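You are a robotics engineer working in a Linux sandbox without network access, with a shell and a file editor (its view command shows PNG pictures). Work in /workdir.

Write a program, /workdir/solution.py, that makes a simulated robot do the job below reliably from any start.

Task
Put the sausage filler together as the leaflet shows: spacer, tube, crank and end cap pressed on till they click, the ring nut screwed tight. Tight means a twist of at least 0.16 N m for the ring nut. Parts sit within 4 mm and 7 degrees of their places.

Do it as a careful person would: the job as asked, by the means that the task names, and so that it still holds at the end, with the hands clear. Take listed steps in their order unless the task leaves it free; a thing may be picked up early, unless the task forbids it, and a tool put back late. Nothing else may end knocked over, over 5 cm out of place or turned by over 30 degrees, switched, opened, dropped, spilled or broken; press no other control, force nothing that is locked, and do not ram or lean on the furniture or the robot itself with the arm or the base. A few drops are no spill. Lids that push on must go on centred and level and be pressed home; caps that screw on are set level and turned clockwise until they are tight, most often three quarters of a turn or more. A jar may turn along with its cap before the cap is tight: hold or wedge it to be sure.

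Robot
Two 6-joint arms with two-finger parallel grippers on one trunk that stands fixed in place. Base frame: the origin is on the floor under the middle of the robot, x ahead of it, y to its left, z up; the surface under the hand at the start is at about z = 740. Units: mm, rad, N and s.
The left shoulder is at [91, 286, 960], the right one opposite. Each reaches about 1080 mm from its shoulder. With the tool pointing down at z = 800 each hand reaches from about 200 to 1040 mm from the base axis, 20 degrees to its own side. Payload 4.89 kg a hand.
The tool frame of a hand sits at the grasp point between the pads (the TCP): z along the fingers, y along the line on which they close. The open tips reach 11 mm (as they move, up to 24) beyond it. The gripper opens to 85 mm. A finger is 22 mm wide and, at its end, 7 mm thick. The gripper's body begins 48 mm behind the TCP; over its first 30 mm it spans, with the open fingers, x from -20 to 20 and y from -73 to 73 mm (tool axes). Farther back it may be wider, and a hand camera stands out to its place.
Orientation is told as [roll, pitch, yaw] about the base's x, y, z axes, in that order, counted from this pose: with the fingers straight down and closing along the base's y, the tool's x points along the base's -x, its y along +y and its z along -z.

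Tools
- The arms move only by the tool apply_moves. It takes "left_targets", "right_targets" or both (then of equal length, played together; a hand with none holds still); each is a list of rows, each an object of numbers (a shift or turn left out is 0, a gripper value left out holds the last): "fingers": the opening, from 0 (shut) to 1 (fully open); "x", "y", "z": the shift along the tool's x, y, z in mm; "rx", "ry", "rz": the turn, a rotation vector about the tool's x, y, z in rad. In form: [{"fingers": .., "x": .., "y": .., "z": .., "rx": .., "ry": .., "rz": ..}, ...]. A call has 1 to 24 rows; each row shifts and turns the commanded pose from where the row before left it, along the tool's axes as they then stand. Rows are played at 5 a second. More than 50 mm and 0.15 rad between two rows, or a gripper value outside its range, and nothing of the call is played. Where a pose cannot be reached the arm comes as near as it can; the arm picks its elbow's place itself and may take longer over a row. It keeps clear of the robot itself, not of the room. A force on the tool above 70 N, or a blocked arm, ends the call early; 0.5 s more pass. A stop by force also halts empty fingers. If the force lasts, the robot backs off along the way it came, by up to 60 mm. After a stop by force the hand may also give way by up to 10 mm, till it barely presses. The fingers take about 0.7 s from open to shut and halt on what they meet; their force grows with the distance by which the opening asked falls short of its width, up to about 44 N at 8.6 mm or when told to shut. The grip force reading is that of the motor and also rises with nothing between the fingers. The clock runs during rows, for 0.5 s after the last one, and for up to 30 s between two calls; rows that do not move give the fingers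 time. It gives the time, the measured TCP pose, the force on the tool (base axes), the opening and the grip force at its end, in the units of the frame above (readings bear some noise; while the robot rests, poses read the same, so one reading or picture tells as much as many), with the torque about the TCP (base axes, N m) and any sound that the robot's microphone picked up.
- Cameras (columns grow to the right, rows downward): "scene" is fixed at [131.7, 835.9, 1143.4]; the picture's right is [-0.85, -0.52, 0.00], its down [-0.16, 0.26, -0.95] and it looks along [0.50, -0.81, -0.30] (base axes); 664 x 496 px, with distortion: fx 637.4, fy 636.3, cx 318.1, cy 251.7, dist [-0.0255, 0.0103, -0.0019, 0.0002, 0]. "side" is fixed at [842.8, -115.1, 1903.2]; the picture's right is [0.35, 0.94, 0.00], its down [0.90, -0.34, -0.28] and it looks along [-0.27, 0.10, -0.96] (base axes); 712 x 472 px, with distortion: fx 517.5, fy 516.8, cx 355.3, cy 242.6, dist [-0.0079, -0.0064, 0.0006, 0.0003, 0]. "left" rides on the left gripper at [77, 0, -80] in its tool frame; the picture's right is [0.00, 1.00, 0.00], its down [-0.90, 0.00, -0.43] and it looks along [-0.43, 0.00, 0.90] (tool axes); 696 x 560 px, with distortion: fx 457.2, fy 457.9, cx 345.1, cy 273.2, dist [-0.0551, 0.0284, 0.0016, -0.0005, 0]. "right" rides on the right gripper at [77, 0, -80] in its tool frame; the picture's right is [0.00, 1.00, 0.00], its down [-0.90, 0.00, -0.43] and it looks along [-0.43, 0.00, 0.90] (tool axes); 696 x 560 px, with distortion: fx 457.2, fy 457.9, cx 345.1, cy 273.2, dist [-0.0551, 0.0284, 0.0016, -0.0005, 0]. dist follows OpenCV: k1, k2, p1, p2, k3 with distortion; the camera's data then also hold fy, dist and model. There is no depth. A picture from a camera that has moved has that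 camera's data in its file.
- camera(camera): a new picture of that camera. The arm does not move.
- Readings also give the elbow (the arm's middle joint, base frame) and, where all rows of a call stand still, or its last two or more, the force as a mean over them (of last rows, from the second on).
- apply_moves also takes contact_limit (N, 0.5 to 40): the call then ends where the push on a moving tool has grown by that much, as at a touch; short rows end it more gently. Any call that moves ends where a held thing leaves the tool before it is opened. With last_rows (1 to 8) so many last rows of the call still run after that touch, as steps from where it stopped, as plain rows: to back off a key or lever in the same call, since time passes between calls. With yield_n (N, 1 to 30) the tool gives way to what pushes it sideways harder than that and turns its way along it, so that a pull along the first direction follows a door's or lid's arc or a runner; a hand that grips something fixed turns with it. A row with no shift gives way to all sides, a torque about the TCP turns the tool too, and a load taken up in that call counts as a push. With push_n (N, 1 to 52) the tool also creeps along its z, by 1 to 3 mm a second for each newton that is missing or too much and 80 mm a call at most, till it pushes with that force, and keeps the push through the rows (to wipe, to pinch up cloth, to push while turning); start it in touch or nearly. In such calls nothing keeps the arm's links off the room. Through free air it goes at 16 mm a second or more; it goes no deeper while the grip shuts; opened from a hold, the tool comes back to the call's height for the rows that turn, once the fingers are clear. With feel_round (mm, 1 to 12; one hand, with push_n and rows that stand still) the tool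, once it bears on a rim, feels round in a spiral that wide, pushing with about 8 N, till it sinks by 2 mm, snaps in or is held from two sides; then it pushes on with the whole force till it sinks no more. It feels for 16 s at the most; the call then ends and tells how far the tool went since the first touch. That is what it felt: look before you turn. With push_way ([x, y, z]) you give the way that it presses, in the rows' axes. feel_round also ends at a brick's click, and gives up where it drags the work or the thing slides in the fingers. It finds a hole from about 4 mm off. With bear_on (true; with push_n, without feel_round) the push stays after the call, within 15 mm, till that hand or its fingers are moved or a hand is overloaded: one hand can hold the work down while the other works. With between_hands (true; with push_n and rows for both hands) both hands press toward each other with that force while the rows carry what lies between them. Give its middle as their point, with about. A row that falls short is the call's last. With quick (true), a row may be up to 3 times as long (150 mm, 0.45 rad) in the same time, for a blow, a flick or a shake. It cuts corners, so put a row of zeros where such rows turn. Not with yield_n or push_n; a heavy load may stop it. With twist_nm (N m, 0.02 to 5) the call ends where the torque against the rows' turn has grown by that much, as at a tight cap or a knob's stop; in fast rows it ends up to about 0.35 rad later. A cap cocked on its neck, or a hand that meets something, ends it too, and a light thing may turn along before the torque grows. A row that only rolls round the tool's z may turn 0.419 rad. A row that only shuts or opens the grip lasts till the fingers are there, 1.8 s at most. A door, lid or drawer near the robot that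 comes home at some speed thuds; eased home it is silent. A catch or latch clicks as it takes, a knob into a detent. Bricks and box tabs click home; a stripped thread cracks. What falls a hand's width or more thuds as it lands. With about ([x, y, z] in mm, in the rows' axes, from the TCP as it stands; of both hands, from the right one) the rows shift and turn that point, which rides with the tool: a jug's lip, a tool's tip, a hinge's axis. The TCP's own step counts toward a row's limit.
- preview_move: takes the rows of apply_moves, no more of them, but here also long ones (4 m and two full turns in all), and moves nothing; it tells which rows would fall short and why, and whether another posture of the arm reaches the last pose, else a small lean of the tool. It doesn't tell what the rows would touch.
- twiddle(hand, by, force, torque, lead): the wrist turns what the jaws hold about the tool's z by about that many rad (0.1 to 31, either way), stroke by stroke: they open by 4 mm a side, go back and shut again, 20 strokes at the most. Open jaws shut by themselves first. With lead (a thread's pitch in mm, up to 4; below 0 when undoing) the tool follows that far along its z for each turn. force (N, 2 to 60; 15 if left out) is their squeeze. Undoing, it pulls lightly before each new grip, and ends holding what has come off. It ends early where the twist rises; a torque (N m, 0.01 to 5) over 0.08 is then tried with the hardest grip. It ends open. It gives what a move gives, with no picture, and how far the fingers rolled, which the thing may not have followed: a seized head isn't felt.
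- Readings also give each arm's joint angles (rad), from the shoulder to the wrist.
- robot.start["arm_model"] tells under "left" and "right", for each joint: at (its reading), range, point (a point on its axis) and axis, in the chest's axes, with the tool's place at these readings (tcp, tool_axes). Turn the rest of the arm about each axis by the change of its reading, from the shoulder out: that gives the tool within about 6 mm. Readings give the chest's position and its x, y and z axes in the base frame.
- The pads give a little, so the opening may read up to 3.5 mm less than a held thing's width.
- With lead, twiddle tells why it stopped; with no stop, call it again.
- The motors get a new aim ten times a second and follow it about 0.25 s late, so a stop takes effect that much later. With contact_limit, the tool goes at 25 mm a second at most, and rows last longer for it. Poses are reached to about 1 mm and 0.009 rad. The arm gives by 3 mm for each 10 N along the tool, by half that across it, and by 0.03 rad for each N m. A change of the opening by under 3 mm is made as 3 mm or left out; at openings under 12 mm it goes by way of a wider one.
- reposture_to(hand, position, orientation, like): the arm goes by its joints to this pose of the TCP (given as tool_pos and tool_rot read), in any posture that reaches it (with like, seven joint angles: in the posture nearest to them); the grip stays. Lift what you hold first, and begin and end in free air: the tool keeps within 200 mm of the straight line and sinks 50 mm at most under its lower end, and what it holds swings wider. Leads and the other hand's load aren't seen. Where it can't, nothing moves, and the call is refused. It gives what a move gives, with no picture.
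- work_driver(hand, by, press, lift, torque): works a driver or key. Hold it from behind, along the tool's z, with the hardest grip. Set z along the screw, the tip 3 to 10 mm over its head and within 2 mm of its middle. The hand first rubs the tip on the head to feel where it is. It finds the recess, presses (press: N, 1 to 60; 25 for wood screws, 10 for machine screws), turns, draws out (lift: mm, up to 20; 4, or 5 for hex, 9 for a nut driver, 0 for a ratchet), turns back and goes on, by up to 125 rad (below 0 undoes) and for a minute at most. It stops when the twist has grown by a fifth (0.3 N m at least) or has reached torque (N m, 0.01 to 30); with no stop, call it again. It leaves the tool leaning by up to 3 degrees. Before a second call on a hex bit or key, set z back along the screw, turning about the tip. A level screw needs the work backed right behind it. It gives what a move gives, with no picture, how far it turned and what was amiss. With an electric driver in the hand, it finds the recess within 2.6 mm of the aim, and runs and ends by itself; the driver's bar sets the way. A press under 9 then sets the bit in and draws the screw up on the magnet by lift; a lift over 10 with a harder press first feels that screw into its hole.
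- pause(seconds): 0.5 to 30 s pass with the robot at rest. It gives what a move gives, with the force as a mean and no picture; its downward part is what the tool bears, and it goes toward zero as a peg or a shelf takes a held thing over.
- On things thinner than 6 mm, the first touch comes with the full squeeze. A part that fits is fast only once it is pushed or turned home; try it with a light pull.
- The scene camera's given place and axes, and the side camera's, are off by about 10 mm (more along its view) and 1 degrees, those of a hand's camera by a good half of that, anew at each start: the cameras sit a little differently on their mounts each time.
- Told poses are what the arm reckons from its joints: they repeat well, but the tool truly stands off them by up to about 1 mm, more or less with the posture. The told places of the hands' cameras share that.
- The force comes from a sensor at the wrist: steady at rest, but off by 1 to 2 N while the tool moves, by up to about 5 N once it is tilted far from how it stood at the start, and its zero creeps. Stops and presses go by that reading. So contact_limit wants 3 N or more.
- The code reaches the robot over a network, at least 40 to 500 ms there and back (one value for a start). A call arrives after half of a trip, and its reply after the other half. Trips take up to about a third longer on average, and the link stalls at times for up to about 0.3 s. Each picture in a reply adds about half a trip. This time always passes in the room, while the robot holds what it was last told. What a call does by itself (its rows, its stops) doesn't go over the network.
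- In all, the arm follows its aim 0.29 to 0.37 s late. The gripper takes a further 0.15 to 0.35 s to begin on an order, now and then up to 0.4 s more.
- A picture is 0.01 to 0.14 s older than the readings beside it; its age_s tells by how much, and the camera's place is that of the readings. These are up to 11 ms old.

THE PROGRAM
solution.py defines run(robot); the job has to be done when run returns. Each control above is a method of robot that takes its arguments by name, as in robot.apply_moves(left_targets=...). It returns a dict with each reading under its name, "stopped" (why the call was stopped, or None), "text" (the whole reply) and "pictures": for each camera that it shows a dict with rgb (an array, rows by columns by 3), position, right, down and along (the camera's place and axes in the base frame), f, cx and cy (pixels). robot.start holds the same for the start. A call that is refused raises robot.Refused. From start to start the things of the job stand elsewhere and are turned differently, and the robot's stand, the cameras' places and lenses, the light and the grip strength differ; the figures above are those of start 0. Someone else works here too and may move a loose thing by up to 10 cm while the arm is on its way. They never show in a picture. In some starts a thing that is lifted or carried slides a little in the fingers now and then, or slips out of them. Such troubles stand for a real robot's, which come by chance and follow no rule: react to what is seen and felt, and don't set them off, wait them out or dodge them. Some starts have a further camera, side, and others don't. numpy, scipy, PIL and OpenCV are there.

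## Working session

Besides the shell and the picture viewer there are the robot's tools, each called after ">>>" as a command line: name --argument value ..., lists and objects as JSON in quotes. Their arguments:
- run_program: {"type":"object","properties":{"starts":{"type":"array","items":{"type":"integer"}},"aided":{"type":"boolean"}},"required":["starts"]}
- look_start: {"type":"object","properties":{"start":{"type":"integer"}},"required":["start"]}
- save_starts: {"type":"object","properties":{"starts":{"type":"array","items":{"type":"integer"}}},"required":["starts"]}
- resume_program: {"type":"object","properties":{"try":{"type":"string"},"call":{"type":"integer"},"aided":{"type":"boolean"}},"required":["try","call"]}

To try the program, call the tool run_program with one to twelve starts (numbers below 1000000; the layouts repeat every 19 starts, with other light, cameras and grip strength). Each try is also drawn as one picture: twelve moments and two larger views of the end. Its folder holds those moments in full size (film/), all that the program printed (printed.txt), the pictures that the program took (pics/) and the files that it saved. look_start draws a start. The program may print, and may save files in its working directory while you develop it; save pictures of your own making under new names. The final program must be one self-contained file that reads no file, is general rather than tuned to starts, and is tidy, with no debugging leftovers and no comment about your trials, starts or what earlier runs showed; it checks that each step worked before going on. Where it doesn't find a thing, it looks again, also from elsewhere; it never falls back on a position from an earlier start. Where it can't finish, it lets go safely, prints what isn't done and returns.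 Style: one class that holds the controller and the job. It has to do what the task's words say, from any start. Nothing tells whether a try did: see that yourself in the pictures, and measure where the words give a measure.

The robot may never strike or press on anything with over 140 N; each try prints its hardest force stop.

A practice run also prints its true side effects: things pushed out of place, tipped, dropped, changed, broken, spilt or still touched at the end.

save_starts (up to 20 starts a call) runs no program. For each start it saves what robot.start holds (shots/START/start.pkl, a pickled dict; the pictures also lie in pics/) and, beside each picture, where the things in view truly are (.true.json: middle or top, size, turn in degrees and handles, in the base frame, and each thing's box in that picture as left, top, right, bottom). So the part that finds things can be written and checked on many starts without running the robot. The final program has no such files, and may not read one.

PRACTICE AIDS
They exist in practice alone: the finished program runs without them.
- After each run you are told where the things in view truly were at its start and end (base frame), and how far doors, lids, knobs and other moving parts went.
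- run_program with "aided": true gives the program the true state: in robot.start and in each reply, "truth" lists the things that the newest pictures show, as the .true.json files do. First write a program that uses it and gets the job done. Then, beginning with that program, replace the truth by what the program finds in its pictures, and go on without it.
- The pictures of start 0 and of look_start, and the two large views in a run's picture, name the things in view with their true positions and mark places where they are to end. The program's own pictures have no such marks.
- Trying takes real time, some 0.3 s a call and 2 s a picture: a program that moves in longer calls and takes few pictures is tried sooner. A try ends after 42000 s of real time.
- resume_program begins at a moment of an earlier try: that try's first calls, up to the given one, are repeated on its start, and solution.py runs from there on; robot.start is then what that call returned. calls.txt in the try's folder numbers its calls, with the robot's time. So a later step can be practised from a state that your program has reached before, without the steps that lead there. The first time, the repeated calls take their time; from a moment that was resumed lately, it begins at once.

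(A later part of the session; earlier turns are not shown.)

```bash
cd /workdir && sed -n 1270,1630p job.py
```

```text
            self.park(OTHER[hand])
            cost, handle, T = min(self.layings(hand, name, hindrance), key=lambda way: way[0], default=(np.inf, 0, 0))
            if cost < np.inf:
                self.take(hand, name, handle)
                self.set_down(hand, T)
                return
        raise Trouble(f"there is no way to take the {name}")

    def make_room(self, cost, keep=None):
        """If a move is very costly only for a loose part in its way, lays that part aside. Tells whether it did."""
        now = min(cost(), 2000)
        loose = [name for name in PARTS if name in self.places and name not in (*self.fitted, *CRADLED, keep)]
        costs = {name: self.imagine(name, SAME, cost) for name in loose if now > 200}
        if not costs or min(costs.values()) > now - 150:
            return False
        self.lay_anew(min(costs, key=costs.get), cost)
        return True

    def fetch(self, name):
        part = PARTS[name]
        for _ in range(5):
            self.park(OTHER[part.hand])
            costs = self.fetch_strains(name, self.places[name])
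            if costs.min() < np.inf:
                return self.take(part.hand, name, part.grips[np.argmin(costs)])
            if not self.make_room(lambda: self.awkwardness(name, self.places[name]), name):
                self.lay_anew(name)
        raise Trouble(f"the {name} can't be taken as it has to be")

    # ------------------------------------------------------------ putting on

    def seat(self, name):
        if name in ("barrel", "lock pin"):
            return self.places["stand"] @ ON_STAND @ PARTS[name].seat
        return self.places["barrel"] @ PARTS[name].seat

    def way(self, name):
        return -self.seat(name)[:3, 2]

    def gap(self, name):
        """How far a part is from its seat."""
        hand = PARTS[name].hand
        T = self.places[name] if name in self.places else self.tool(hand) @ self.loads[hand].pose
        return (inv(self.seat(name)) @ T)[2, 3]

    def offer(self, name):
        """Brings the held part in line with its seat, a little short of it."""
        part = PARTS[name]
        hand, load = part.hand, self.loads[part.hand]

        def tool_at(gap, roll):
            return self.seat(name) @ turn(EZ, roll) @ shift(z=gap) @ inv(load.pose)

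        load.offers += 1
        rolls = (0,) if part.period else range(0, 360, 10)
        costs = sum(self.strain(hand, [tool_at(gap, roll) for roll in rolls], load.grip.width, slack=2)
                    for gap in (part.stop + 3, part.entry + 30))
        roll = rolls[np.argmin(costs)]
        base = "stand" if name in ("barrel", "lock pin") else "barrel"
        mouth = moved(self.seat(name), (0, 0, part.entry if name == "auger" else min(part.entry, 25)))
        views = [view for aside in (True, False) for view in self.peek(hand, tool_at(0, roll), base, mouth, aside)]
        if not views:
            raise Trouble(f"the {hand} hand has no free way to the {base}")
        self.sight_load(hand, views)
        self.sight_filler(views, base)
        self.travel(hand, tool_at(part.entry + 20, roll))
        self.settle(hand, tool_at(part.entry + 5, roll))

    def slide(self, name):
        """Slides the held part on with a light push, and feels round for the opening wherever it catches. The more
        nudges are in vain near its seat, the likelier it is that it is home and has only slid in the fingers."""
        part, way, caught = PARTS[name], self.way(name), np.inf
        while True:
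            self.feel(part.hand, (self.gap(name) - (part.stop or -4)) * way)
            gap = self.gap(name)
            if gap < caught - 2:
                caught, nudges = gap, list(NUDGES)
            if gap < part.stop + part.snug - 0.4 * len(nudges):
                return
            if len(nudges) == len(NUDGES):
                self.relax(part.hand)
                centre = self.tool(part.hand)
            if not nudges:
                self.back_off(part.hand, (gap - part.entry - 20) * way)
                raise Trouble(f"the {name} does not go on")
            self.move(part.hand, [shift(*(self.seat(name)[:3, :3] @ (*nudges.pop(0), 2.5))) @ centre], stride=2)

    def touch(self, hand, name, depth):
        """Pushes lightly on the face of a part with the fingertips, till it stands firm. Tells how far it went."""
        pads, T = PARTS[name].shoves, self.places[name]
        way = T[:3, :3] @ pads[0].way

        def tool_at(pad, far):
            return shift(*(far * way)) @ T @ pad.tool

        costs = sum(self.strain(hand, [tool_at(pad, far) for pad in pads], pads[0].width, [name], slack=2)
                    for far in (-12, depth))
        pad = pads[np.argmin(costs)]
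        self.travel(hand, tool_at(pad, -15) @ shift(z=-40))
        self.fingers(hand, pad.width)
        self.move(hand, [tool_at(pad, -15)])
        self.settle(hand, tool_at(pad, -6))
        for _ in range(6):
            if not self.move(hand, [tool_at(pad, depth + 8)], stride=2, contact_limit=6):
                self.back_off(hand, -(depth + 25) * way)
                raise Trouble(f"the {name} is not there to be pushed")
            went = (self.tool(hand) - tool_at(pad, 0))[:3, 3] @ way
            if went > depth - 3 or length(self.force(hand)) > 10:
                break
        return went

    def shove(self, name):
        """Pushes a part that is some way in as far as it goes easily."""
        self.places[name] = self.seat(name) @ shift(z=self.gap(name))
        self.places[name] = self.places[name] @ shift(z=-self.touch(PARTS[name].hand, name, self.gap(name)))

    def squeeze(self, name):
        """Presses a part on harder and harder till it clicks, while the other hand backs the filler."""
        hand, way = PARTS[name].hand, self.way(name)
        self.touch(OTHER[hand], "barrel", 0)
        for push in (14, 22, 30, 37, 44, 50, 55, 58, 58):
            if not self.clicked:
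                self.bear({hand: push * way, OTHER[hand]: -0.85 * push * way})
        self.relax(*SIDES)
        self.back_off(OTHER[hand], 25 * way)

    def astride(self, x, z, lean=0):
        """The tool pose with the shut fingers over the barrel's rear: their tips z above its axis, from x backward."""
        return self.places["barrel"] @ grip(lean, 0, 0, (11, 0), at=shift(x, 0, z))[0].tool

    def draw_auger(self):
        """Pinches the auger's tip and draws it back as far as it goes. Tells where the face of the crank's hub is."""
        self.travel("left", self.astride(84, 70))
        self.fingers("left", 13)
        self.settle("left", self.astride(84, -6))
        self.feel("left", 20 * self.way("crank"), 1.5, 5)
        face = (inv(self.places["barrel"]) @ self.tool("left"))[0, 3] - 11
        self.settle("left", self.astride(face + 1.5, -6))
        self.fingers("left", 0)
        self.feel("left", -6 * self.way("crank"), 1, 5)
        self.fingers("left", 16)
        self.move("left", [self.astride(face + 5.5, 16)], stride=10)
        return face

    def hold_auger(self, x, radius, lean=0):
        """Bears down on the auger or on what sits on it, so that friction holds it. Tells how far its axis sinks."""
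        self.fingers("left", 0)
        self.settle("left", self.astride(x, radius + 11, lean))
        self.feel("left", -18 * EZ, 1.5)
        self.play({"left": STILL}, push_n=50, bear_on=True, push_way=(-self.tool("left")[2, :3]).tolist())
        return (self.astride(x, radius, lean) - self.tool("left"))[2, 3]

    def press_held(self, way):
        """Pushes with the right hand till it clicks, then takes both hands off the filler. The strokes grow harder,
        and each is short, because the held auger creeps under a lasting push."""
        start = shift(*(-4 * way)) @ self.tool("right")
        step = np.r_[way @ start[:3, :3], 0, 0, 0]
        for limit, beyond in ((16, 0), (24, 0), (32, 0), (40, 0), (40, 4)):
            if not self.clicked:
                self.move("right", [start], then=3 * STILL)
                stroke = [2 * step] * (5 + limit // 4) + [beyond * step, -10 * step, -10 * step]
                self.play({"right": stroke}, contact_limit=limit, last_rows=3)
        self.back_off("right", -70 * way)
        self.relax("left")
        self.back_off("left", 60 * EZ)

    def press_crank(self):
        """The crank clicks onto the auger, which has play along its axis and has to be held at its rear stop."""
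        def behind(x, z):
            at = self.places["barrel"] @ shift(z=z) @ at_rear(x)
            return grip(20, 0, 17, CORNER, at=at)[0].tool @ turn(EZ, 180)

        self.make_room(lambda: self.strain("right", [behind(x, -6.5) for x in (150, 110, 76)], 17, self.fitted).sum())
        self.park("right")
        low = -2.5 - self.hold_auger(self.draw_auger() + 5.5, 3)
        self.travel("right", behind(150, low))
        self.fingers("right", 17)
        self.settle("right", behind(100, low))
        self.feel("right", 34 * self.way("crank"), 1.5, 5)
        self.press_held(self.way("crank"))

    def press_cap(self):
        """The push on the cap would drive the auger out of the crank's catch, unless the auger is held."""
        self.park("right")
        self.travel("left", self.astride(46.5, 50, 13))
        sunk = self.hold_auger(46.5, 12.7, 13)
        self.places["end cap"] = shift(z=-1.6 * sunk) @ self.seat("end cap") @ shift(z=sunk)
        self.touch("right", "end cap", 0)
        self.press_held(self.way("end cap"))

    def screw(self):
        """Turns the nut clockwise, stroke by stroke, till it stands a twist of half a newton metre."""
        hand, seat = "left", self.seat("ring nut")
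        load, gap = self.loads[hand], self.gap("ring nut")
        top = heading(seat[2, :2]) - heading(-inv(load.pose)[:3, 2])

        def tool_at(roll, deeper=0.0):
            return seat @ turn(EZ, top + roll) @ shift(z=gap - deeper) @ inv(load.pose)

        def rolled():
            return (heading((inv(seat) @ self.tool(hand) @ load.pose)[:, 0]) - top + 180) % 360 - 180

        def resistance():
            lever = (self.tool(hand) - seat)[:3, 3] / 1000
            return (self.reply["left_torque"] + np.cross(lever, self.force(hand))) @ seat[:3, 2]

        stiff, idle = False, 0.0
        for _ in range(16):
            first = rolled()
            for roll in first - np.arange(2, 28, 2) if stiff else ():
                self.move(hand, [tool_at(roll)], then=STILL)
                if resistance() - idle > 0.5:
                    self.move(hand, [tool_at(roll + 6)], then=STILL)
                    return
            for last in (20, -20, -60):
                rolls = np.arange(rolled() - 4, last - 2, -4)
                stroke = [tool_at(roll, 1 + PITCH * (first - roll) / 360) for roll in rolls]
                stiff = bool(stroke) and self.move(hand, stroke, twist_nm=0.5)
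                if stiff:
                    break
            gap = max(gap - PITCH * (first - rolled()) / 360, 0)
            self.fingers(hand, load.grip.opening)
            self.move(hand, [tool_at(roll) for roll in np.linspace(rolled(), 52, 16)], then=STILL)
            idle = resistance()
            self.fingers(hand, 0)
        raise Trouble("the ring nut does not get tight")

    def regrip(self, name):
        """Takes hold of a part that is on the filler, from above."""
        part, T = PARTS[name], self.seat(name) @ shift(z=self.gap(name))
        hold = min(part.grips, key=lambda each: T[2] @ each.tool[:, 2])
        self.travel(part.hand, T @ hold.tool @ shift(z=-50), hold.opening)
        if self.move(part.hand, [T @ hold.tool], stride=4.5, contact_limit=7):
            raise Trouble(f"the fingers did not get round the {name}")
        self.fingers(part.hand, 0)
        self.loads[part.hand] = Data(name=name, grip=hold, pose=inv(hold.tool))
        del self.places[name]

    # ------------------------------------------------------------ the steps

    def set_stand(self):
        """Turns the stand to face the robot, and brings it where both arms can work at it."""
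        ys = [self.places[name][1, 3] for name in TRAYS]
        goal = shift(max(self.bench()[0] - 120, 660), np.clip(0, ys[1] + 250, ys[0] - 250), TABLE) @ turn(EZ, -90)
        grips = PARTS["stand"].grips
        path = along_path(self.places["stand"], [goal], 100, 0.3)
        costs = {hand: sum(self.grip_strains(hand, "stand", T, grips) for T in (self.places["stand"], goal))
                 + [np.exp(-posture(hand, path @ each.tool, True)[0].min()) for each in grips] for hand in SIDES}
        hand = min(SIDES, key=lambda side: costs[side].min())
        if costs[hand].min() == np.inf:
            raise Trouble("there is no way to take the stand")
        self.park(OTHER[hand])
        self.take(hand, "stand", grips[np.argmin(costs[hand])])
        self.set_down(hand, goal)
        for side in (hand, OTHER[hand]):
            self.calibrate(side)
        if angle(self.places["stand"][:3, 0], goal[:3, 0]) > 8 or length(self.places["stand"][:, 3] - goal[:, 3]) > 20:
            raise Trouble("the stand is not as it should be")
        self.fitted.append("stand")

    def confirm(self, name):
        """Looks whether a part is on the filler where it was left. If it isn't, it has to be searched for."""
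        part, T = PARTS[name], self.places[name]
        middle, screens = moved(T, part.middle), self.things(name, *ROOM)
        like = min((T @ each.tool for each in part.grips), key=lambda tool: tool[2, 2] + 0.2 * tool[0, 0])
        for aside in (False, True):
            views = self.peek(part.hand, like, name, middle, aside)
            if views and fit(part, T, views, shift(*middle), (3, 3, 2, 2, 2, 2), screens).share > SEEN - 0.1:
                return
        if views:
            self.fitted.remove(name)
            self.astray.add(name)
            del self.places[name]
        raise Trouble(f"the {name} is not to be seen on the filler")

    def bring(self, name):
        """Takes a part, and slides it on as far as it goes easily."""
        hand = PARTS[name].hand
        self.park(OTHER[hand])
        if hand not in self.loads:
            self.fetch(name)
        self.catches = 0
        self.offer(name)
        self.slide(name)

    def put_on(self, name):
        part, self.clicked = PARTS[name], False
        if name in self.fitted:
            for hand in SIDES:
                self.park(hand)
            if name not in ("auger", "ring nut"):
                self.confirm(name)
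            if name == "ring nut":
                self.regrip(name)
        else:
            self.bring(name)
        if part.hand in self.loads:
            try:
                if name == "tube":
                    self.squeeze(name)
                if name == "ring nut":
                    self.screw()
            finally:
                if part.hand in self.loads:
                    self.fitted = [*dict.fromkeys([*self.fitted, name])]
                    self.release(part.hand)
        loose = part.clicks and self.catches < 1
        if loose and name == "crank":
            self.press_crank()
        elif loose and name == "end cap":
            self.press_cap()
        elif loose or part.stop:
            self.shove(name)
            if loose:
                self.squeeze(name)
            self.back_off(part.hand, -25 * self.way(name))
        if part.clicks and self.catches < 1:
            raise Trouble(f"the {name} has not clicked")
        if part.stop and self.gap(name) > 3:
            raise Trouble(f"the {name} is not quite in")
        self.places[name] = self.seat(name)
        if part.hand == "right" and not part.clicks:
            self.confirm(name)

    def persist(self, step, *arguments):
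        """Tries a step up to six times, and searches anew for what has gone astray. Tells whether it worked."""
        for attempt in range(6):
            try:
                for hand in SIDES if attempt else ():
                    self.withdraw(hand)
                self.put_back(lambda load: load.offers == 0 or load.offers > 1 and load.name not in CRADLED)
                for name in [name for name in PARTS if name in self.astray]:
                    self.find(name)
                step(*arguments)
                return True
            except (Trouble, self.robot.Refused) as trouble:
                print(f"Trouble: {trouble}.")
        return False

    def run(self):
        names = list(PARTS)
        done = self.persist(self.take_stock) and self.persist(self.set_stand)
        while done and len(names) > 1:
            names.pop(0)
            done = self.persist(self.put_on, names[0])
        self.astray.clear()
        self.persist(self.put_back)
        for hand in SIDES:
            self.persist(self.park, hand)
        print("The filler is put together." if done else f"Not done: {', '.join(names)}.")


def run(robot):
    FillerJob(robot).run()
```

```bash
cd /workdir && cat build.sh && tail -c 200 src/b_pictures.py && head -c 200 src/c_models.py && tail -c 200 src/c_models.py && head -c 200 src/d_job.py && cat brief.py | head -60
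```

```text
#!/bin/sh
cd /workdir && cat src/a_geometry.py src/b_pictures.py src/c_models.py src/d_job.py > job.py
, scores), np.where(scores > best, yaw, yaws)
    return [(shift(*(chart.low + CELL * cell), TABLE) @ turn(EZ, yaws[tuple(cell)]) @ rest, best[tuple(cell)])
            for cell in peaks(best, 3, 3)]
# ---------------------------------------------------------------- the robot's body

SIDES = {"left": 1, "right": -1}
DOWN = frame(-EZ, EY)
CAMERA = frame((-0.43, 0, 0.903), (-1, 0, 0), (77, 0, -80))
 30))]),    # all the room that it may take
    "unseen": shape([block((300, 1200), (-800, 800), (0, 135))]),               # where parts not yet found may be
}
ROOM = ("table", "leaflet", "unseen")

# ---------------------------------------------------------------- the job

OTHER = {"left": "right", "right": "left"}
PARKED = {hand: shift(500, 400 * side, 1020) @ DOWN for hand, side in SIDES.items"""Short account of a run's log: troubles, finds against truth, results."""
import sys,glob,re
for pat in sys.argv[1:]:
  for f in sorted(glob.glob('/workdir/runs/%s*/log.txt'%pat)):
    out=[]; L=open(f).read().split('\n'); on=False; ns=0; last=''
    for i,l in enumerate(L):
        if 'saved take_stock' in l: on=True
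        if l.startswith('!!'): out.append(l[3:].replace('Trouble: ','').replace('the ',''))
        elif l.startswith('  spot'): ns+=1; last=l
        elif on and l.startswith('  found'):
            t=L[i+1] if L[i+1].startswith('  truth') else ''
            m=re.search(r'spot(\d+) .*? (0\.\d+\(.*?\))',last); tt=re.search(r'(\[.*?\]).*tilt (\d+)',t)
            out.append('<%dx #%s %s%s>'%(ns,m[1],m[2],' true %s t%s'%(tt[1].replace('.0','').replace(' ',''),tt[2]) if tt else '') if m and ns else '<found>'); ns=0
        elif 'LAY_ANEW' in l: out.append('lay')
        elif l.startswith(('GOT','FAILED')): out.append(l.split(' [')[0]+'\n  '); ns=0
        elif "'pop" in l: out.append('POP@'+l.split()[0])
    s=[]
    for o in out:
        if s and s[-1][0]==o: s[-1][1]+=1
        else: s.append([o,1])
    print(f.split('/')[-2],' '.join(o+(' x%d'%n if n>1 else '') for o,n in s))
```

>>> run_program --starts '[93,94,95,96,97,98,99,100]' --aided true

```text
start 93: the program ran to its end; ended at 1057 s after 508 calls; force stops 0; side effects: none; picture: runs/060_start93/film.png
truly, at the start (base frame, mm): filler stand middle [857.0, 13.0, 790.0], turned -13.0 degrees; filler barrel middle [936.0, -235.0, 807.0], turned -94.0 degrees; lock pin middle [768.0, 245.0, 763.0], turned -88.0 degrees; feed auger middle [964.0, 302.0, 767.0], turned 2.0 degrees; thrust collar middle [779.0, -212.0, 749.0], turned -100.0 degrees; feed hopper middle [923.0, -487.0, 764.0], turned -101.0 degrees; meat pusher middle [707.0, -288.0, 789.0], turned -38.0 degrees; star spacer middle [827.0, 404.0, 752.0], turned -89.0 degrees; sausage tube middle [851.0, 301.0, 761.0], turned -82.0 degrees; ring nut middle [729.0, 312.0, 759.0], turned -135.0 degrees; hand crank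 middle [841.0, -296.0, 756.0], turned 128.0 degrees; end cap middle [690.0, -375.0, 753.0], turned -61.0 degrees; green tray middle [859.0, 308.0, 754.0], turned -88.0 degrees
truly, at the end (base frame, mm): filler stand middle [732.0, -1.0, 790.0], turned -90.0 degrees; filler barrel middle [733.0, -6.0, 875.0], turned -89.0 degrees; lock pin middle [725.0, -1.0, 823.0], turned -89.0 degrees; feed auger middle [733.0, -20.0, 867.0], turned 0.0 degrees; thrust collar middle [733.0, -56.0, 866.0], turned 180.0 degrees; feed hopper middle [732.0, -9.0, 944.0], turned -66.0 degrees; meat pusher middle [733.0, -10.0, 943.0], turned -49.0 degrees; star spacer middle [733.0, 41.0, 868.0], turned 0.0 degrees; sausage tube middle [733.0, 79.0, 868.0], turned 180.0 degrees; ring nut middle [733.0, 41.0, 868.0], turned 0.0 degrees; hand crank middle [733.0, -92.0, 831.0], turned -5.0 degrees; end cap middle [733.0, -85.0, 867.0], turned 0.0 degrees
The filler is put together.

start 94: the program ran to its end; ended at 1147 s after 496 calls; force stops 0; side effects: none; picture: runs/060_start94/film.png
truly, at the start (base frame, mm): filler stand middle [801.0, -34.0, 790.0], turned -4.0 degrees; filler barrel middle [890.0, -329.0, 807.0], turned -89.0 degrees; lock pin middle [711.0, 127.0, 763.0], turned -90.0 degrees; feed auger middle [909.0, 178.0, 767.0], turned 0.0 degrees; thrust collar middle [720.0, -384.0, 749.0], turned -73.0 degrees; feed hopper middle [915.0, -582.0, 764.0], turned 112.0 degrees; meat pusher middle [692.0, -475.0, 789.0], turned -135.0 degrees; star spacer middle [830.0, 273.0, 752.0], turned -63.0 degrees; sausage tube middle [811.0, 175.0, 761.0], turned 62.0 degrees; ring nut middle [676.0, 213.0, 759.0], turned -82.0 degrees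; hand crank middle [718.0, -592.0, 752.0], turned 6.0 degrees; end cap middle [657.0, -337.0, 753.0], turned -90.0 degrees; green tray middle [804.0, 187.0, 754.0], turned -90.0 degrees; orange tray middle [800.0, -385.0, 755.0], turned -90.0 degrees
truly, at the end (base frame, mm): filler stand middle [682.0, -63.0, 790.0], turned -90.0 degrees; filler barrel middle [682.0, -67.0, 875.0], turned -89.0 degrees; lock pin middle [673.0, -63.0, 823.0], turned -89.0 degrees; feed auger middle [682.0, -82.0, 867.0], turned 0.0 degrees; thrust collar middle [682.0, -118.0, 866.0], turned 179.0 degrees; feed hopper middle [682.0, -72.0, 944.0], turned 168.0 degrees; meat pusher middle [683.0, -72.0, 943.0], turned -85.0 degrees; star spacer middle [682.0, -21.0, 868.0], turned 0.0 degrees; sausage tube middle [682.0, 17.0, 868.0], turned 180.0 degrees; ring nut middle [682.0, -20.0, 868.0], turned 0.0 degrees; hand crank middle [682.0, -154.0, 831.0], turned 125.0 degrees; end cap middle [682.0, -147.0, 867.0], turned 0.0 degrees; orange tray middle [800.0, -385.0, 755.0], turned -90.0 degrees
Trouble: the hopper is not where it was.
The filler is put together.

start 95: the program ran to its end; ended at 1055 s after 491 calls; force stops 0; side effects: none; picture: runs/060_start95/film.png
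truly, at the start (base frame, mm): filler stand middle [590.0, 46.0, 790.0], turned 91.0 degrees; filler barrel middle [745.0, -235.0, 807.0], turned -86.0 degrees; lock pin middle [549.0, 225.0, 763.0], turned -89.0 degrees; feed auger middle [745.0, 280.0, 767.0], turned 1.0 degrees; thrust collar middle [644.0, -367.0, 749.0], turned -90.0 degrees; feed hopper middle [653.0, -490.0, 764.0], turned -87.0 degrees; meat pusher middle [554.0, -220.0, 789.0], turned -106.0 degrees; star spacer middle [680.0, 475.0, 748.0], turned -104.0 degrees; sausage tube middle [638.0, 261.0, 761.0], turned -138.0 degrees; ring nut middle [553.0, 385.0, 759.0], turned 109.0 degrees; hand crank middle [640.0, -211.0, 756.0], turned 166.0 degrees; end cap middle [527.0, -381.0, 753.0], turned 144.0 degrees; green tray middle [641.0, 287.0, 754.0], turned -89.0 degrees; orange tray middle [658.0, -295.0, 755.0], turned -87.0 degrees; napkin middle [874.0, 576.0, 765.0], its own corners [[912.0, 621.0, 741.0], [751.0, 593.0, 748.0], [905.0, 506.0, 776.0], [996.0, 531.0, 742.0]], 21% lying open
truly, at the end (base frame, mm): filler stand middle [661.0, 0.0, 790.0], turned -90.0 degrees; filler barrel middle [661.0, -5.0, 875.0], turned -88.0 degrees; lock pin middle [653.0, -1.0, 823.0], turned -89.0 degrees; feed auger middle [662.0, -20.0, 867.0], turned 0.0 degrees; thrust collar middle [662.0, -55.0, 866.0], turned 0.0 degrees; feed hopper middle [661.0, -9.0, 944.0], turned -76.0 degrees; meat pusher middle [662.0, -9.0, 943.0], turned -85.0 degrees; star spacer middle [661.0, 42.0, 868.0], turned 0.0 degrees; sausage tube middle [661.0, 80.0, 868.0], turned 0.0 degrees; ring nut middle [661.0, 42.0, 868.0], turned 0.0 degrees; hand crank middle [664.0, -91.0, 831.0], turned 0.0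 degrees; end cap middle [662.0, -84.0, 867.0], turned -180.0 degrees; green tray middle [640.0, 287.0, 754.0], turned -89.0 degrees; orange tray middle [658.0, -295.0, 755.0], turned -87.0 degrees
Trouble: the tube is not where it was.
The filler is put together.

start 96: the program ran to its end; ended at 994 s after 476 calls; force stops 0; side effects: none; picture: runs/060_start96/film.png
truly, at the start (base frame, mm): filler stand middle [645.0, 113.0, 790.0], turned 114.0 degrees; filler barrel middle [724.0, -177.0, 807.0], turned -87.0 degrees; lock pin middle [568.0, 395.0, 763.0], turned -93.0 degrees; feed auger middle [768.0, 437.0, 767.0], turned -3.0 degrees; thrust collar middle [552.0, -260.0, 749.0], turned 179.0 degrees; feed hopper middle [739.0, -336.0, 768.0], turned 178.0 degrees; meat pusher middle [494.0, -220.0, 789.0], turned -117.0 degrees; star spacer middle [678.0, 467.0, 752.0], turned -83.0 degrees; sausage tube middle [666.0, 385.0, 782.0], turned -93.0 degrees; ring nut middle [548.0, 498.0, 759.0], turned 18.0 degrees; hand crank middle [605.0, -169.0, 756.0], turned 19.0 degrees; end cap middle [666.0, -212.0, 753.0], turned 15.0 degrees; green tray middle [664.0, 451.0, 754.0], turned -93.0 degrees; orange tray middle [636.0, -236.0, 755.0], turned -88.0 degrees; napkin middle [874.0, 676.0, 765.0], its own corners [[912.0, 721.0, 741.0], [751.0, 693.0, 748.0], [905.0, 606.0, 776.0], [996.0, 631.0, 742.0]], 21% lying open
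truly, at the end (base frame, mm): filler stand middle [660.0, 13.0, 790.0], turned -90.0 degrees; filler barrel middle [661.0, 9.0, 875.0], turned -87.0 degrees; lock pin middle [653.0, 13.0, 823.0], turned -89.0 degrees; feed auger middle [661.0, -6.0, 867.0], turned 0.0 degrees; thrust collar middle [661.0, -42.0, 866.0], turned 0.0 degrees; feed hopper middle [661.0, 5.0, 944.0], turned -158.0 degrees; meat pusher middle [661.0, 4.0, 943.0], turned -177.0 degrees; star spacer middle [660.0, 55.0, 868.0], turned 0.0 degrees; sausage tube middle [660.0, 94.0, 868.0], turned 0.0 degrees; ring nut middle [660.0, 56.0, 868.0], turned 0.0 degrees; hand crank middle [663.0, -77.0, 831.0], turned 1.0 degrees; end cap middle [661.0, -70.0, 867.0], turned -180.0 degrees; green tray middle [663.0, 450.0, 754.0], turned -93.0 degrees; orange tray middle [636.0, -236.0, 755.0], turned -88.0 degrees
The filler is put together.

start 97: the program ran to its end; ended at 1051 s after 474 calls; force stops 0; side effects: none; picture: runs/060_start97/film.png
truly, at the start (base frame, mm): filler stand middle [793.0, 40.0, 790.0], turned 9.0 degrees; filler barrel middle [852.0, -189.0, 807.0], turned -90.0 degrees; lock pin middle [654.0, 286.0, 763.0], turned -87.0 degrees; feed auger middle [849.0, 347.0, 767.0], turned 3.0 degrees; thrust collar middle [693.0, -424.0, 745.0], turned 66.0 degrees; feed hopper middle [817.0, -334.0, 768.0], turned 174.0 degrees; meat pusher middle [789.0, -194.0, 789.0], turned -85.0 degrees; star spacer middle [728.0, 393.0, 752.0], turned -157.0 degrees; sausage tube middle [614.0, 339.0, 761.0], turned 175.0 degrees; ring nut middle [716.0, 516.0, 755.0], turned 127.0 degrees; hand crank middle [709.0, -194.0, 756.0], turned 89.0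 degrees; end cap middle [729.0, -325.0, 753.0], turned 19.0 degrees; orange tray middle [761.0, -242.0, 755.0], turned -92.0 degrees; green tray middle [744.0, 351.0, 754.0], turned -87.0 degrees
truly, at the end (base frame, mm): filler stand middle [660.0, 9.0, 790.0], turned -90.0 degrees; filler barrel middle [661.0, 4.0, 875.0], turned -89.0 degrees; lock pin middle [652.0, 8.0, 823.0], turned -91.0 degrees; feed auger middle [661.0, -11.0, 867.0], turned 0.0 degrees; thrust collar middle [661.0, -47.0, 866.0], turned 179.0 degrees; feed hopper middle [661.0, -1.0, 944.0], turned -154.0 degrees; meat pusher middle [660.0, -1.0, 943.0], turned -61.0 degrees; star spacer middle [661.0, 51.0, 868.0], turned 0.0 degrees; sausage tube middle [661.0, 89.0, 868.0], turned 180.0 degrees; ring nut middle [661.0, 51.0, 868.0], turned 0.0 degrees; hand crank middle [662.0, -82.0, 831.0], turned 0.0 degrees; end cap middle [661.0, -75.0, 867.0], turned 0.0 degrees; green tray middle [744.0, 351.0, 754.0], turned -87.0 degrees; orange tray middle [761.0, -242.0, 755.0], turned -92.0 degrees
The filler is put together.

start 98: the program ran to its end; ended at 1129 s after 517 calls; force stops 0; side effects: none; picture: runs/060_start98/film.png
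truly, at the start (base frame, mm): filler stand middle [745.0, 71.0, 790.0], turned -36.0 degrees; filler barrel middle [897.0, -199.0, 807.0], turned -89.0 degrees; lock pin middle [721.0, 305.0, 763.0], turned -89.0 degrees; feed auger middle [918.0, 358.0, 767.0], turned 1.0 degrees; thrust collar middle [790.0, -431.0, 745.0], turned 32.0 degrees; feed hopper middle [888.0, -347.0, 768.0], turned -5.0 degrees; meat pusher middle [717.0, -407.0, 785.0], turned 98.0 degrees; star spacer middle [792.0, 519.0, 751.0], turned 136.0 degrees; sausage tube middle [926.0, 468.0, 761.0], turned -23.0 degrees; ring nut middle [686.0, 410.0, 759.0], turned 146.0 degrees; hand crank middle [800.0, -207.0, 756.0], turned -93.0 degrees; end cap middle [741.0, -286.0, 753.0], turned 144.0 degrees; orange tray middle [807.0, -255.0, 755.0], turned -90.0 degrees
truly, at the end (base frame, mm): filler stand middle [689.0, 0.0, 790.0], turned -90.0 degrees; filler barrel middle [690.0, -5.0, 875.0], turned -88.0 degrees; lock pin middle [682.0, -1.0, 823.0], turned -89.0 degrees; feed auger middle [690.0, -20.0, 867.0], turned 0.0 degrees; thrust collar middle [690.0, -56.0, 866.0], turned 180.0 degrees; feed hopper middle [690.0, -10.0, 944.0], turned 19.0 degrees; meat pusher middle [691.0, -10.0, 943.0], turned 118.0 degrees; star spacer middle [690.0, 42.0, 868.0], turned -180.0 degrees; sausage tube middle [690.0, 80.0, 868.0], turned 180.0 degrees; ring nut middle [690.0, 42.0, 868.0], turned 180.0 degrees; hand crank middle [690.0, -91.0, 831.0], turned 179.0 degrees; end cap middle [690.0, -84.0, 867.0], turned 180.0 degrees; green tray middle [813.0, 366.0, 754.0], turned -89.0 degrees; orange tray middle [807.0, -255.0, 755.0], turned -90.0 degrees
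The filler is put together.

start 99: the program ran to its end; ended at 1347 s after 599 calls; force stops 0; side effects: none; picture: runs/060_start99/film.png
truly, at the start (base frame, mm): filler stand middle [661.0, -1.0, 790.0], turned 6.0 degrees; filler barrel middle [741.0, -242.0, 807.0], turned -91.0 degrees; lock pin middle [569.0, 281.0, 763.0], turned -90.0 degrees; feed auger middle [767.0, 330.0, 767.0], turned 0.0 degrees; thrust collar middle [517.0, -453.0, 745.0], turned -147.0 degrees; feed hopper middle [720.0, -402.0, 768.0], turned 16.0 degrees; meat pusher middle [600.0, -409.0, 789.0], turned 115.0 degrees; star spacer middle [682.0, 448.0, 752.0], turned -84.0 degrees; sausage tube middle [676.0, 341.0, 761.0], turned -144.0 degrees; ring nut middle [582.0, 388.0, 759.0], turned -95.0 degrees; hand crank middle [625.0, -269.0, 774.0], turned -92.0 degrees; end cap middle [574.0, -303.0, 753.0], turned -38.0 degrees; green tray middle [662.0, 340.0, 754.0], turned -90.0 degrees; orange tray middle [649.0, -294.0, 755.0], turned -92.0 degrees
truly, at the end (base frame, mm): filler stand middle [659.0, -1.0, 790.0], turned -90.0 degrees; filler barrel middle [660.0, -5.0, 875.0], turned -89.0 degrees; lock pin middle [652.0, -1.0, 823.0], turned -91.0 degrees; feed auger middle [660.0, -20.0, 867.0], turned 0.0 degrees; thrust collar middle [659.0, -56.0, 866.0], turned 0.0 degrees; feed hopper middle [720.0, -402.0, 768.0], turned 16.0 degrees; meat pusher middle [600.0, -409.0, 789.0], turned 115.0 degrees; star spacer middle [660.0, 41.0, 868.0], turned 0.0 degrees; sausage tube middle [660.0, 80.0, 868.0], turned 180.0 degrees; ring nut middle [660.0, 42.0, 868.0], turned 0.0 degrees; hand crank middle [659.0, -93.0, 830.0],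 turned 76.0 degrees; end cap middle [574.0, -303.0, 753.0], turned -38.0 degrees; green tray middle [662.0, 340.0, 754.0], turned -91.0 degrees; orange tray middle [648.0, -294.0, 755.0], turned -92.0 degrees
Trouble: the tube is not where it was.
Trouble: the crank has not clicked.
Trouble: the crank has not clicked.
Trouble: the crank has not clicked.
Trouble: the crank has not clicked.
Trouble: the crank has not clicked.
Trouble: the crank has not clicked.
Not done: crank, end cap, hopper, pusher.

start 100: the program ran to its end; ended at 1057 s after 502 calls; force stops 0; side effects: none; picture: runs/060_start100/film.png
truly, at the start (base frame, mm): filler stand middle [603.0, -58.0, 790.0], turned -178.0 degrees; filler barrel middle [774.0, -320.0, 807.0], turned -85.0 degrees; lock pin middle [604.0, 151.0, 763.0], turned -85.0 degrees; feed auger middle [795.0, 221.0, 767.0], turned 5.0 degrees; thrust collar middle [611.0, -344.0, 749.0], turned 163.0 degrees; feed hopper middle [579.0, -432.0, 768.0], turned 95.0 degrees; meat pusher middle [612.0, -581.0, 785.0], turned -100.0 degrees; star spacer middle [705.0, 324.0, 752.0], turned 69.0 degrees; sausage tube middle [704.0, 204.0, 761.0], turned -62.0 degrees; ring nut middle [610.0, 315.0, 759.0], turned -149.0 degrees; hand crank middle [774.0, -582.0, 752.0], turned 178.0 degrees; end cap middle [707.0, -314.0, 753.0], turned 42.0 degrees; orange tray middle [689.0, -382.0, 755.0], turned -86.0 degrees; green tray middle [691.0, 220.0, 754.0], turned -85.0 degrees
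truly, at the end (base frame, mm): filler stand middle [660.0, -28.0, 790.0], turned -90.0 degrees; filler barrel middle [661.0, -33.0, 875.0], turned -88.0 degrees; lock pin middle [653.0, -29.0, 823.0], turned -91.0 degrees; feed auger middle [661.0, -47.0, 867.0], turned 0.0 degrees; thrust collar middle [662.0, -83.0, 866.0], turned -179.0 degrees; feed hopper middle [661.0, -37.0, 944.0], turned -141.0 degrees; meat pusher middle [661.0, -37.0, 943.0], turned -43.0 degrees; star spacer middle [661.0, 14.0, 868.0], turned -180.0 degrees; sausage tube middle [660.0, 52.0, 868.0], turned 1.0 degrees; ring nut middle [661.0, 14.0, 868.0], turned 0.0 degrees; hand crank middle [663.0, -118.0, 831.0], turned 2.0 degrees; end cap middle [662.0, -111.0, 867.0], turned -180.0 degrees; orange tray middle [689.0, -382.0, 755.0], turned -86.0 degrees; green tray middle [690.0, 221.0, 754.0], turned -85.0 degrees
Trouble: the tube is not where it was.
The filler is put together.
```

```bash
cd /workdir && grep -n "saved\|^!!" runs/060_start99/log.txt | tail -22 && awk '/saved thrust collar/{f=1} f' runs/060_start99/log.txt | cut -c1-190 | head -130
```

```text
135:== saved take_stock call 47 t 78.9
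182:== saved set_stand call 87 t 169.1
206:== saved barrel call 111 t 213.4
224:== saved lock pin call 136 t 257.5
242:== saved auger call 162 t 309.7
267:== saved spacer call 199 t 379.7
272:!! Trouble: the tube is not where it was.
301:== saved tube call 252 t 484.3
319:== saved ring nut call 325 t 662.5
337:== saved thrust collar call 351 t 712.4
370:!! Trouble: the crank has not clicked.
385:!! Trouble: the crank has not clicked.
400:!! Trouble: the crank has not clicked.
415:!! Trouble: the crank has not clicked.
430:!! Trouble: the crank has not clicked.
445:!! Trouble: the crank has not clicked.
446:== saved crank call 597 t 1339.2
447:== saved put_back call 597 t 1339.2
448:!! Not done: crank, end cap, hopper, pusher.
== saved thrust collar call 351 t 712.4
#351 t712 PUT_ON crank
#351 t712 FETCH crank
#351 t712 TAKE right crank
  fit160 crank share 0.80 d [-0.75 -1.65 -0.92] [-0.82  0.16 -0.38] mid [ 624.95 -268.55  773.08] swell -0.001 0.1s
  fit161 crank share 0.81 d [ 0.12 -0.26 -0.55] [-0.96 -0.33  0.38] mid [ 625.07 -268.81  773.45] swell -0.001 0.2s
  width 22.5
#360 t727 OFFER crank
  fit162 crank share 0.42 d [-0.06  0.04  0.29] [-0.14 -0.12  0.33] mid [ 622.78 -141.1   878.18] swell -0.001 0.2s
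  fit163 crank share 0.36 d [-0.15  0.23  0.08] [-0.82 -1.22 -0.12] mid [ 626.09 -140.96  877.33] swell -0.001 0.1s
  fit164 crank share 0.38 d [0.27 0.12 0.17] [-0.41  0.74  0.1 ] mid [ 628.88 -141.98  877.35] swell -0.000 0.2s
  fit165 crank share 0.71 d [-0.08  0.23  0.03] [ 1.53 -1.23 -4.35] mid [ 635.81 -141.23  877.17] swell -0.000 0.2s
  fit166 crank share 0.68 d [-0.01 -0.09  0.22] [ 0.25  0.09 -0.5 ] mid [ 635.95 -141.37  877.33] swell -0.000 0.1s
  fit167 crank share 0.65 d [-0.17  0.54  0.11] [-2.96 -0.57  2.88] mid [ 635.66 -140.94  876.91] swell -0.001 0.2s
  fit168 crank share 0.35 d [0.06 0.08 0.31] [ 0.06  0.49 -0.01] mid [ 641.55 -141.56  878.35] swell -0.001 0.2s
  fit169 filler share 0.70 d [ 0.66 -0.04  0.22] [-0.03  0.09 -0.05] mid [659.38  34.08 874.29] swell -0.000 0.5s
#366 t738 SLIDE crank
  #367 t739.4 r 17 {'contact_limit': 6} [650.5, -112.6, 881.8] F [-0.6, -2.9, -0.5] T [0.07, -0.03, 0.01] w 22.5 stopped in row 5 (right hand): CONTACT 
  #369 t742.3 r 17 {'contact_limit': 6} [649.9, -112.6, 881.5] F [-0.6, -2.5, -0.4] T [0.11, -0.02, 0.04] w 22.5 stopped in row 5 (right hand): CONTACT 
  #371 t747.0 r 16 {'contact_limit': 6} [650.9, -90.2, 880.4] F [-0.4, -3.1, -1.3] T [0.05, -0.02, 0.06] w 22.5 stopped in row 15 (right hand): CONTACT 
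  gap 3.6
#371 t747 RELEASE right
#373 t750 PRESS_CRANK
  #378 t765.0 l 14 {'contact_limit': 5} [658.4, -83.0, 885.4] F [-1.8, -2.5, -0.5] T [0.13, -0.28, -0.02] w 13.2 stopped in row 14 (left hand): CONTACT 
  #381 t770.3 l 6 {'contact_limit': 5} [658.4, -88.4, 886.1] F [-0.5, 0.8, 0.9] T [0.1, -0.1, -0.03] w 5.7 stopped in row 6 (left hand): CONTACT 
#383 t773 HOLD_AUGER 71.61720453479117 3
  went 6.2
  #391 t791.0 r 23 {'contact_limit': 5} [655.8, -124.2, 862.7] F [2.2, 0.0, -0.2] T [0.03, 0.0, -0.04] w 17.2 stopped in row 8 (right hand): CONTACT (hand on the other arm) 
  #393 t797.3 r 12 {'contact_limit': 16, 'last_rows': 3} [654.9, -130.4, 863.1] F [-0.3, -0.6, -0.2] T [0.07, -0.03, -0.02] w 17.2  
  #395 t803.9 r 14 {'contact_limit': 24, 'last_rows': 3} [655.9, -125.7, 862.6] F [0.8, -0.5, -0.7] T [0.03, 0.0, -0.05] w 17.2  
  #397 t810.9 r 16 {'contact_limit': 32, 'last_rows': 3} [656.3, -121.6, 863.5] F [2.8, 0.9, 0.2] T [0.02, 0.0, -0.03] w 17.6  
  #399 t818.4 r 18 {'contact_limit': 40, 'last_rows': 3} [656.5, -116.9, 863.5] F [2.6, 0.8, -0.1] T [0.07, -0.01, -0.08] w 17.6  
  #401 t825.8 r 18 {'contact_limit': 40, 'last_rows': 3} [656.5, -113.2, 863.6] F [2.2, 0.9, -0.3] T [0.02, -0.02, -0.07] w 17.2  
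!! Trouble: the crank has not clicked.
#407 t837 PUT_ON crank
#409 t846 CONFIRM crank
  fit170 crank share 0.79 d [ 0.93 -0.1   0.45] [0.63 0.09 1.21] mid [660.17 -94.3  830.48] swell 0.000 0.2s
#411 t850 PRESS_CRANK
  #416 t866.0 l 14 {'contact_limit': 5} [658.6, -83.0, 885.3] F [-1.0, -2.3, 1.2] T [0.13, -0.19, 0.01] w 12.8 stopped in row 14 (left hand): CONTACT 
  #419 t870.8 l 6 {'contact_limit': 5} [658.5, -87.9, 886.3] F [-0.8, 1.6, 1.8] T [0.11, -0.17, 0.01] w 5.7 stopped in row 6 (left hand): CONTACT 
#421 t874 HOLD_AUGER 71.6166806631296 3
  went 6.2
  #429 t891.4 r 23 {'contact_limit': 5} [655.5, -125.8, 863.0] F [1.2, -1.8, -0.8] T [0.08, 0.0, -0.02] w 17.2 stopped in row 7 (right hand): CONTACT (hand on the other arm) 
  #431 t897.6 r 12 {'contact_limit': 16, 'last_rows': 3} [654.6, -130.8, 863.7] F [-0.4, -0.3, -0.2] T [0.06, -0.03, -0.02] w 17.2  
  #433 t904.3 r 14 {'contact_limit': 24, 'last_rows': 3} [654.6, -127.2, 862.9] F [-0.2, -0.8, 0.2] T [0.02, -0.01, -0.01] w 17.2  
  #435 t911.3 r 16 {'contact_limit': 32, 'last_rows': 3} [655.7, -122.5, 863.4] F [2.9, 0.6, -0.1] T [0.06, 0.02, -0.02] w 17.2  
  #437 t918.8 r 18 {'contact_limit': 40, 'last_rows': 3} [655.9, -119.3, 863.7] F [2.8, 0.4, -0.4] T [0.06, 0.0, -0.05] w 17.2  
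  #439 t926.2 r 18 {'contact_limit': 40, 'last_rows': 3} [656.0, -114.3, 863.8] F [2.6, 0.9, -0.9] T [0.07, -0.01, -0.11] w 17.2  
!! Trouble: the crank has not clicked.
#445 t937 PUT_ON crank
#447 t946 CONFIRM crank
  fit171 crank share 0.69 d [ 0.57  0.29 -0.  ] [ 0.29  0.18 -0.55] mid [659.81 -93.9  830.02] swell -0.000 0.2s
#449 t950 PRESS_CRANK
  #454 t966.6 l 14 {'contact_limit': 5} [658.8, -82.9, 885.3] F [-0.8, -2.3, 0.6] T [0.13, -0.13, -0.01] w 12.8 stopped in row 14 (left hand): CONTACT 
  #457 t971.6 l 6 {'contact_limit': 5} [658.0, -88.0, 886.2] F [-0.5, 0.8, 0.9] T [0.06, -0.18, -0.01] w 5.7 stopped in row 6 (left hand): CONTACT 
#459 t974 HOLD_AUGER 71.5158116966991 3
  went 6.1
  #467 t992.3 r 23 {'contact_limit': 5} [655.5, -125.3, 862.0] F [0.5, -1.1, -0.4] T [0.04, -0.01, -0.01] w 17.2 stopped in row 7 (right hand): CONTACT (hand on the other arm) 
  #469 t998.5 r 12 {'contact_limit': 16, 'last_rows': 3} [654.8, -130.8, 863.1] F [-0.3, -0.9, 0.1] T [0.04, -0.01, -0.01] w 17.2  
  #471 t1005.1 r 14 {'contact_limit': 24, 'last_rows': 3} [655.3, -126.9, 862.2] F [-0.3, -0.8, 0.2] T [0.02, -0.01, 0.0] w 17.2  
  #473 t1012.1 r 16 {'contact_limit': 32, 'last_rows': 3} [655.9, -122.1, 862.2] F [2.5, 0.4, 0.1] T [0.02, 0.0, -0.04] w 17.6  
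  #475 t1019.6 r 18 {'contact_limit': 40, 'last_rows': 3} [656.3, -118.4, 862.6] F [2.2, 0.2, 0.4] T [-0.02, -0.02, -0.04] w 17.6  
  #477 t1027.0 r 18 {'contact_limit': 40, 'last_rows': 3} [656.1, -114.0, 862.8] F [4.3, 1.1, 0.3] T [0.02, 0.0, -0.08] w 17.6  
!! Trouble: the crank has not clicked.
#483 t1038 PUT_ON crank
#485 t1047 CONFIRM crank
  fit172 crank share 0.80 d [0.46 0.3  0.33] [ 0.26  0.55 -0.24] mid [659.7  -93.89 830.36] swell -0.000 0.2s
#487 t1050 PRESS_CRANK
  #492 t1067.1 l 14 {'contact_limit': 5} [658.5, -82.8, 886.1] F [-2.0, -2.2, 0.7] T [0.1, -0.27, 0.02] w 12.8 stopped in row 14 (left hand): CONTACT 
  #495 t1072.2 l 6 {'contact_limit': 5} [658.1, -87.8, 886.1] F [-1.2, 1.1, 0.9] T [0.15, -0.23, 0.03] w 5.7 stopped in row 6 (left hand): CONTACT 
#497 t1075 HOLD_AUGER 71.41434587383876 3
  went 6.3
  #505 t1093.2 r 23 {'contact_limit': 5} [655.4, -125.2, 862.0] F [0.5, -1.3, -1.1] T [0.08, -0.01, -0.07] w 17.2 stopped in row 7 (right hand): CONTACT (hand on the other arm) 
  #507 t1099.5 r 12 {'contact_limit': 16, 'last_rows': 3} [654.8, -131.1, 863.0] F [-0.4, -0.8, 0.3] T [0.02, -0.01, -0.02] w 16.8  
  #509 t1106.1 r 14 {'contact_limit': 24, 'last_rows': 3} [655.5, -126.2, 861.9] F [0.4, -0.8, -0.8] T [0.01, 0.01, -0.03] w 17.2  
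  #511 t1113.1 r 16 {'contact_limit': 32, 'last_rows': 3} [656.0, -122.3, 862.4] F [1.5, -0.3, 0.3] T [0.03, -0.02, -0.04] w 17.2  
  #513 t1120.6 r 18 {'contact_limit': 40, 'last_rows': 3} [656.0, -118.4, 863.2] F [2.5, 0.5, 0.0] T [0.0, 0.0, -0.06] w 17.2  
  #515 t1128.0 r 18 {'contact_limit': 40, 'last_rows': 3} [655.9, -113.8, 862.0] F [2.4, 0.3, 0.1] T [0.02, 0.0, -0.02] w 17.2  
!! Trouble: the crank has not clicked.
#521 t1139 PUT_ON crank
#523 t1148 CONFIRM crank
  fit173 crank share 0.70 d [0.59 0.39 0.25] [ 0.18  0.95 -0.18] mid [659.83 -93.8  830.28] swell -0.000 0.2s
#525 t1152 PRESS_CRANK
  #530 t1168.0 l 14 {'contact_limit': 5} [658.6, -82.9, 886.9] F [-1.4, -2.4, 0.6] T [0.14, -0.21, 0.03] w 12.8 stopped in row 14 (left hand): CONTACT 
  #533 t1172.8 l 6 {'contact_limit': 5} [658.5, -88.1, 885.6] F [-2.4, 1.0, 0.9] T [0.21, -0.35, 0.02] w 5.7 stopped in row 6 (left hand): CONTACT 
#535 t1175 HOLD_AUGER 71.51113592585956 3
  went 6.1
  #543 t1193.3 r 23 {'contact_limit': 5} [653.9, -126.4, 863.1] F [0.3, -2.6, 0.9] T [0.03, 0.0, 0.04] w 16.8 stopped in row 6 (right hand): CONTACT (hand on the other arm) 
  #545 t1199.5 r 12 {'contact_limit': 16, 'last_rows': 3} [653.9, -131.9, 863.3] F [0.0, -1.4, 0.4] T [0.02, 0.02, 0.02] w 16.8  
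  #547 t1206.2 r 14 {'contact_limit': 24, 'last_rows': 3} [653.8, -127.2, 863.3] F [0.1, -1.1, 0.1] T [0.05, 0.01, 0.04] w 16.8  
  #549 t1213.2 r 16 {'contact_limit': 32, 'last_rows': 3} [655.6, -123.0, 863.9] F [6.3, 2.3, 0.1] T [0.02, 0.01, -0.12] w 17.2  
  #551 t1220.6 r 18 {'contact_limit': 40, 'last_rows': 3} [654.8, -120.1, 863.2] F [10.1, 3.6, -0.2] T [0.03, 0.03, -0.17] w 17.6  
  #553 t1228.1 r 18 {'contact_limit': 40, 'last_rows': 3} [655.0, -115.2, 863.5] F [9.3, 3.5, -0.2] T [0.0, 0.02, -0.18] w 17.6  
!! Trouble: the crank has not clicked.
#559 t1239 PUT_ON crank
#561 t1248 CONFIRM crank
  fit174 crank share 0.80 d [0.6  0.33 0.49] [ 0.32  0.3  -0.32] mid [659.84 -93.86 830.52] swell 0.000 0.2s
#563 t1252 PRESS_CRANK
  #568 t1268.1 l 14 {'contact_limit': 5} [658.5, -83.0, 886.2] F [-1.5, -3.1, 0.2] T [0.27, -0.27, 0.03] w 12.8 stopped in row 14 (left hand): CONTACT 
  #571 t1273.0 l 6 {'contact_limit': 5} [658.5, -87.8, 886.2] F [-2.1, 0.9, 0.1] T [0.16, -0.39, 0.02] w 5.7 stopped in row 6 (left hand): CONTACT 
#573 t1276 HOLD_AUGER 71.61399613487642 3
  went 6.1
  #581 t1293.6 r 23 {'contact_limit': 5} [654.5, -125.5, 862.1] F [0.3, -1.5, -2.0] T [-0.04, 0.01, 0.04] w 17.2 stopped in row 7 (right hand): CONTACT (hand on the other arm) 
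  #583 t1299.8 r 12 {'contact_limit': 16, 'last_rows': 3} [654.5, -131.5, 862.5] F [-0.1, -1.0, 0.5] T [-0.02, 0.0, 0.02] w 17.2  
  #585 t1306.4 r 14 {'contact_limit': 24, 'last_rows': 3} [654.0, -127.5, 862.7] F [0.0, -0.9, 0.3] T [0.02, 0.01, 0.05] w 17.2  
  #587 t1313.5 r 16 {'contact_limit': 32, 'last_rows': 3} [655.9, -122.6, 863.0] F [6.1, 1.6, 0.2] T [-0.03, 0.02, -0.1] w 18.1  
  #589 t1320.9 r 18 {'contact_limit': 40, 'last_rows': 3} [655.8, -118.2, 862.7] F [6.7, 1.7, 0.1] T [-0.01, 0.04, -0.08] w 18.1  
  #591 t1328.3 r 18 {'contact_limit': 40, 'last_rows': 3} [655.7, -114.0, 862.7] F [7.1, 2.1, -0.5] T [0.03, 0.02, -0.09] w 18.1  
!! Trouble: the crank has not clicked.
== saved crank call 597 t 1339.2
== saved put_back call 597 t 1339.2
!! Not done: crank, end cap, hopper, pusher.
```

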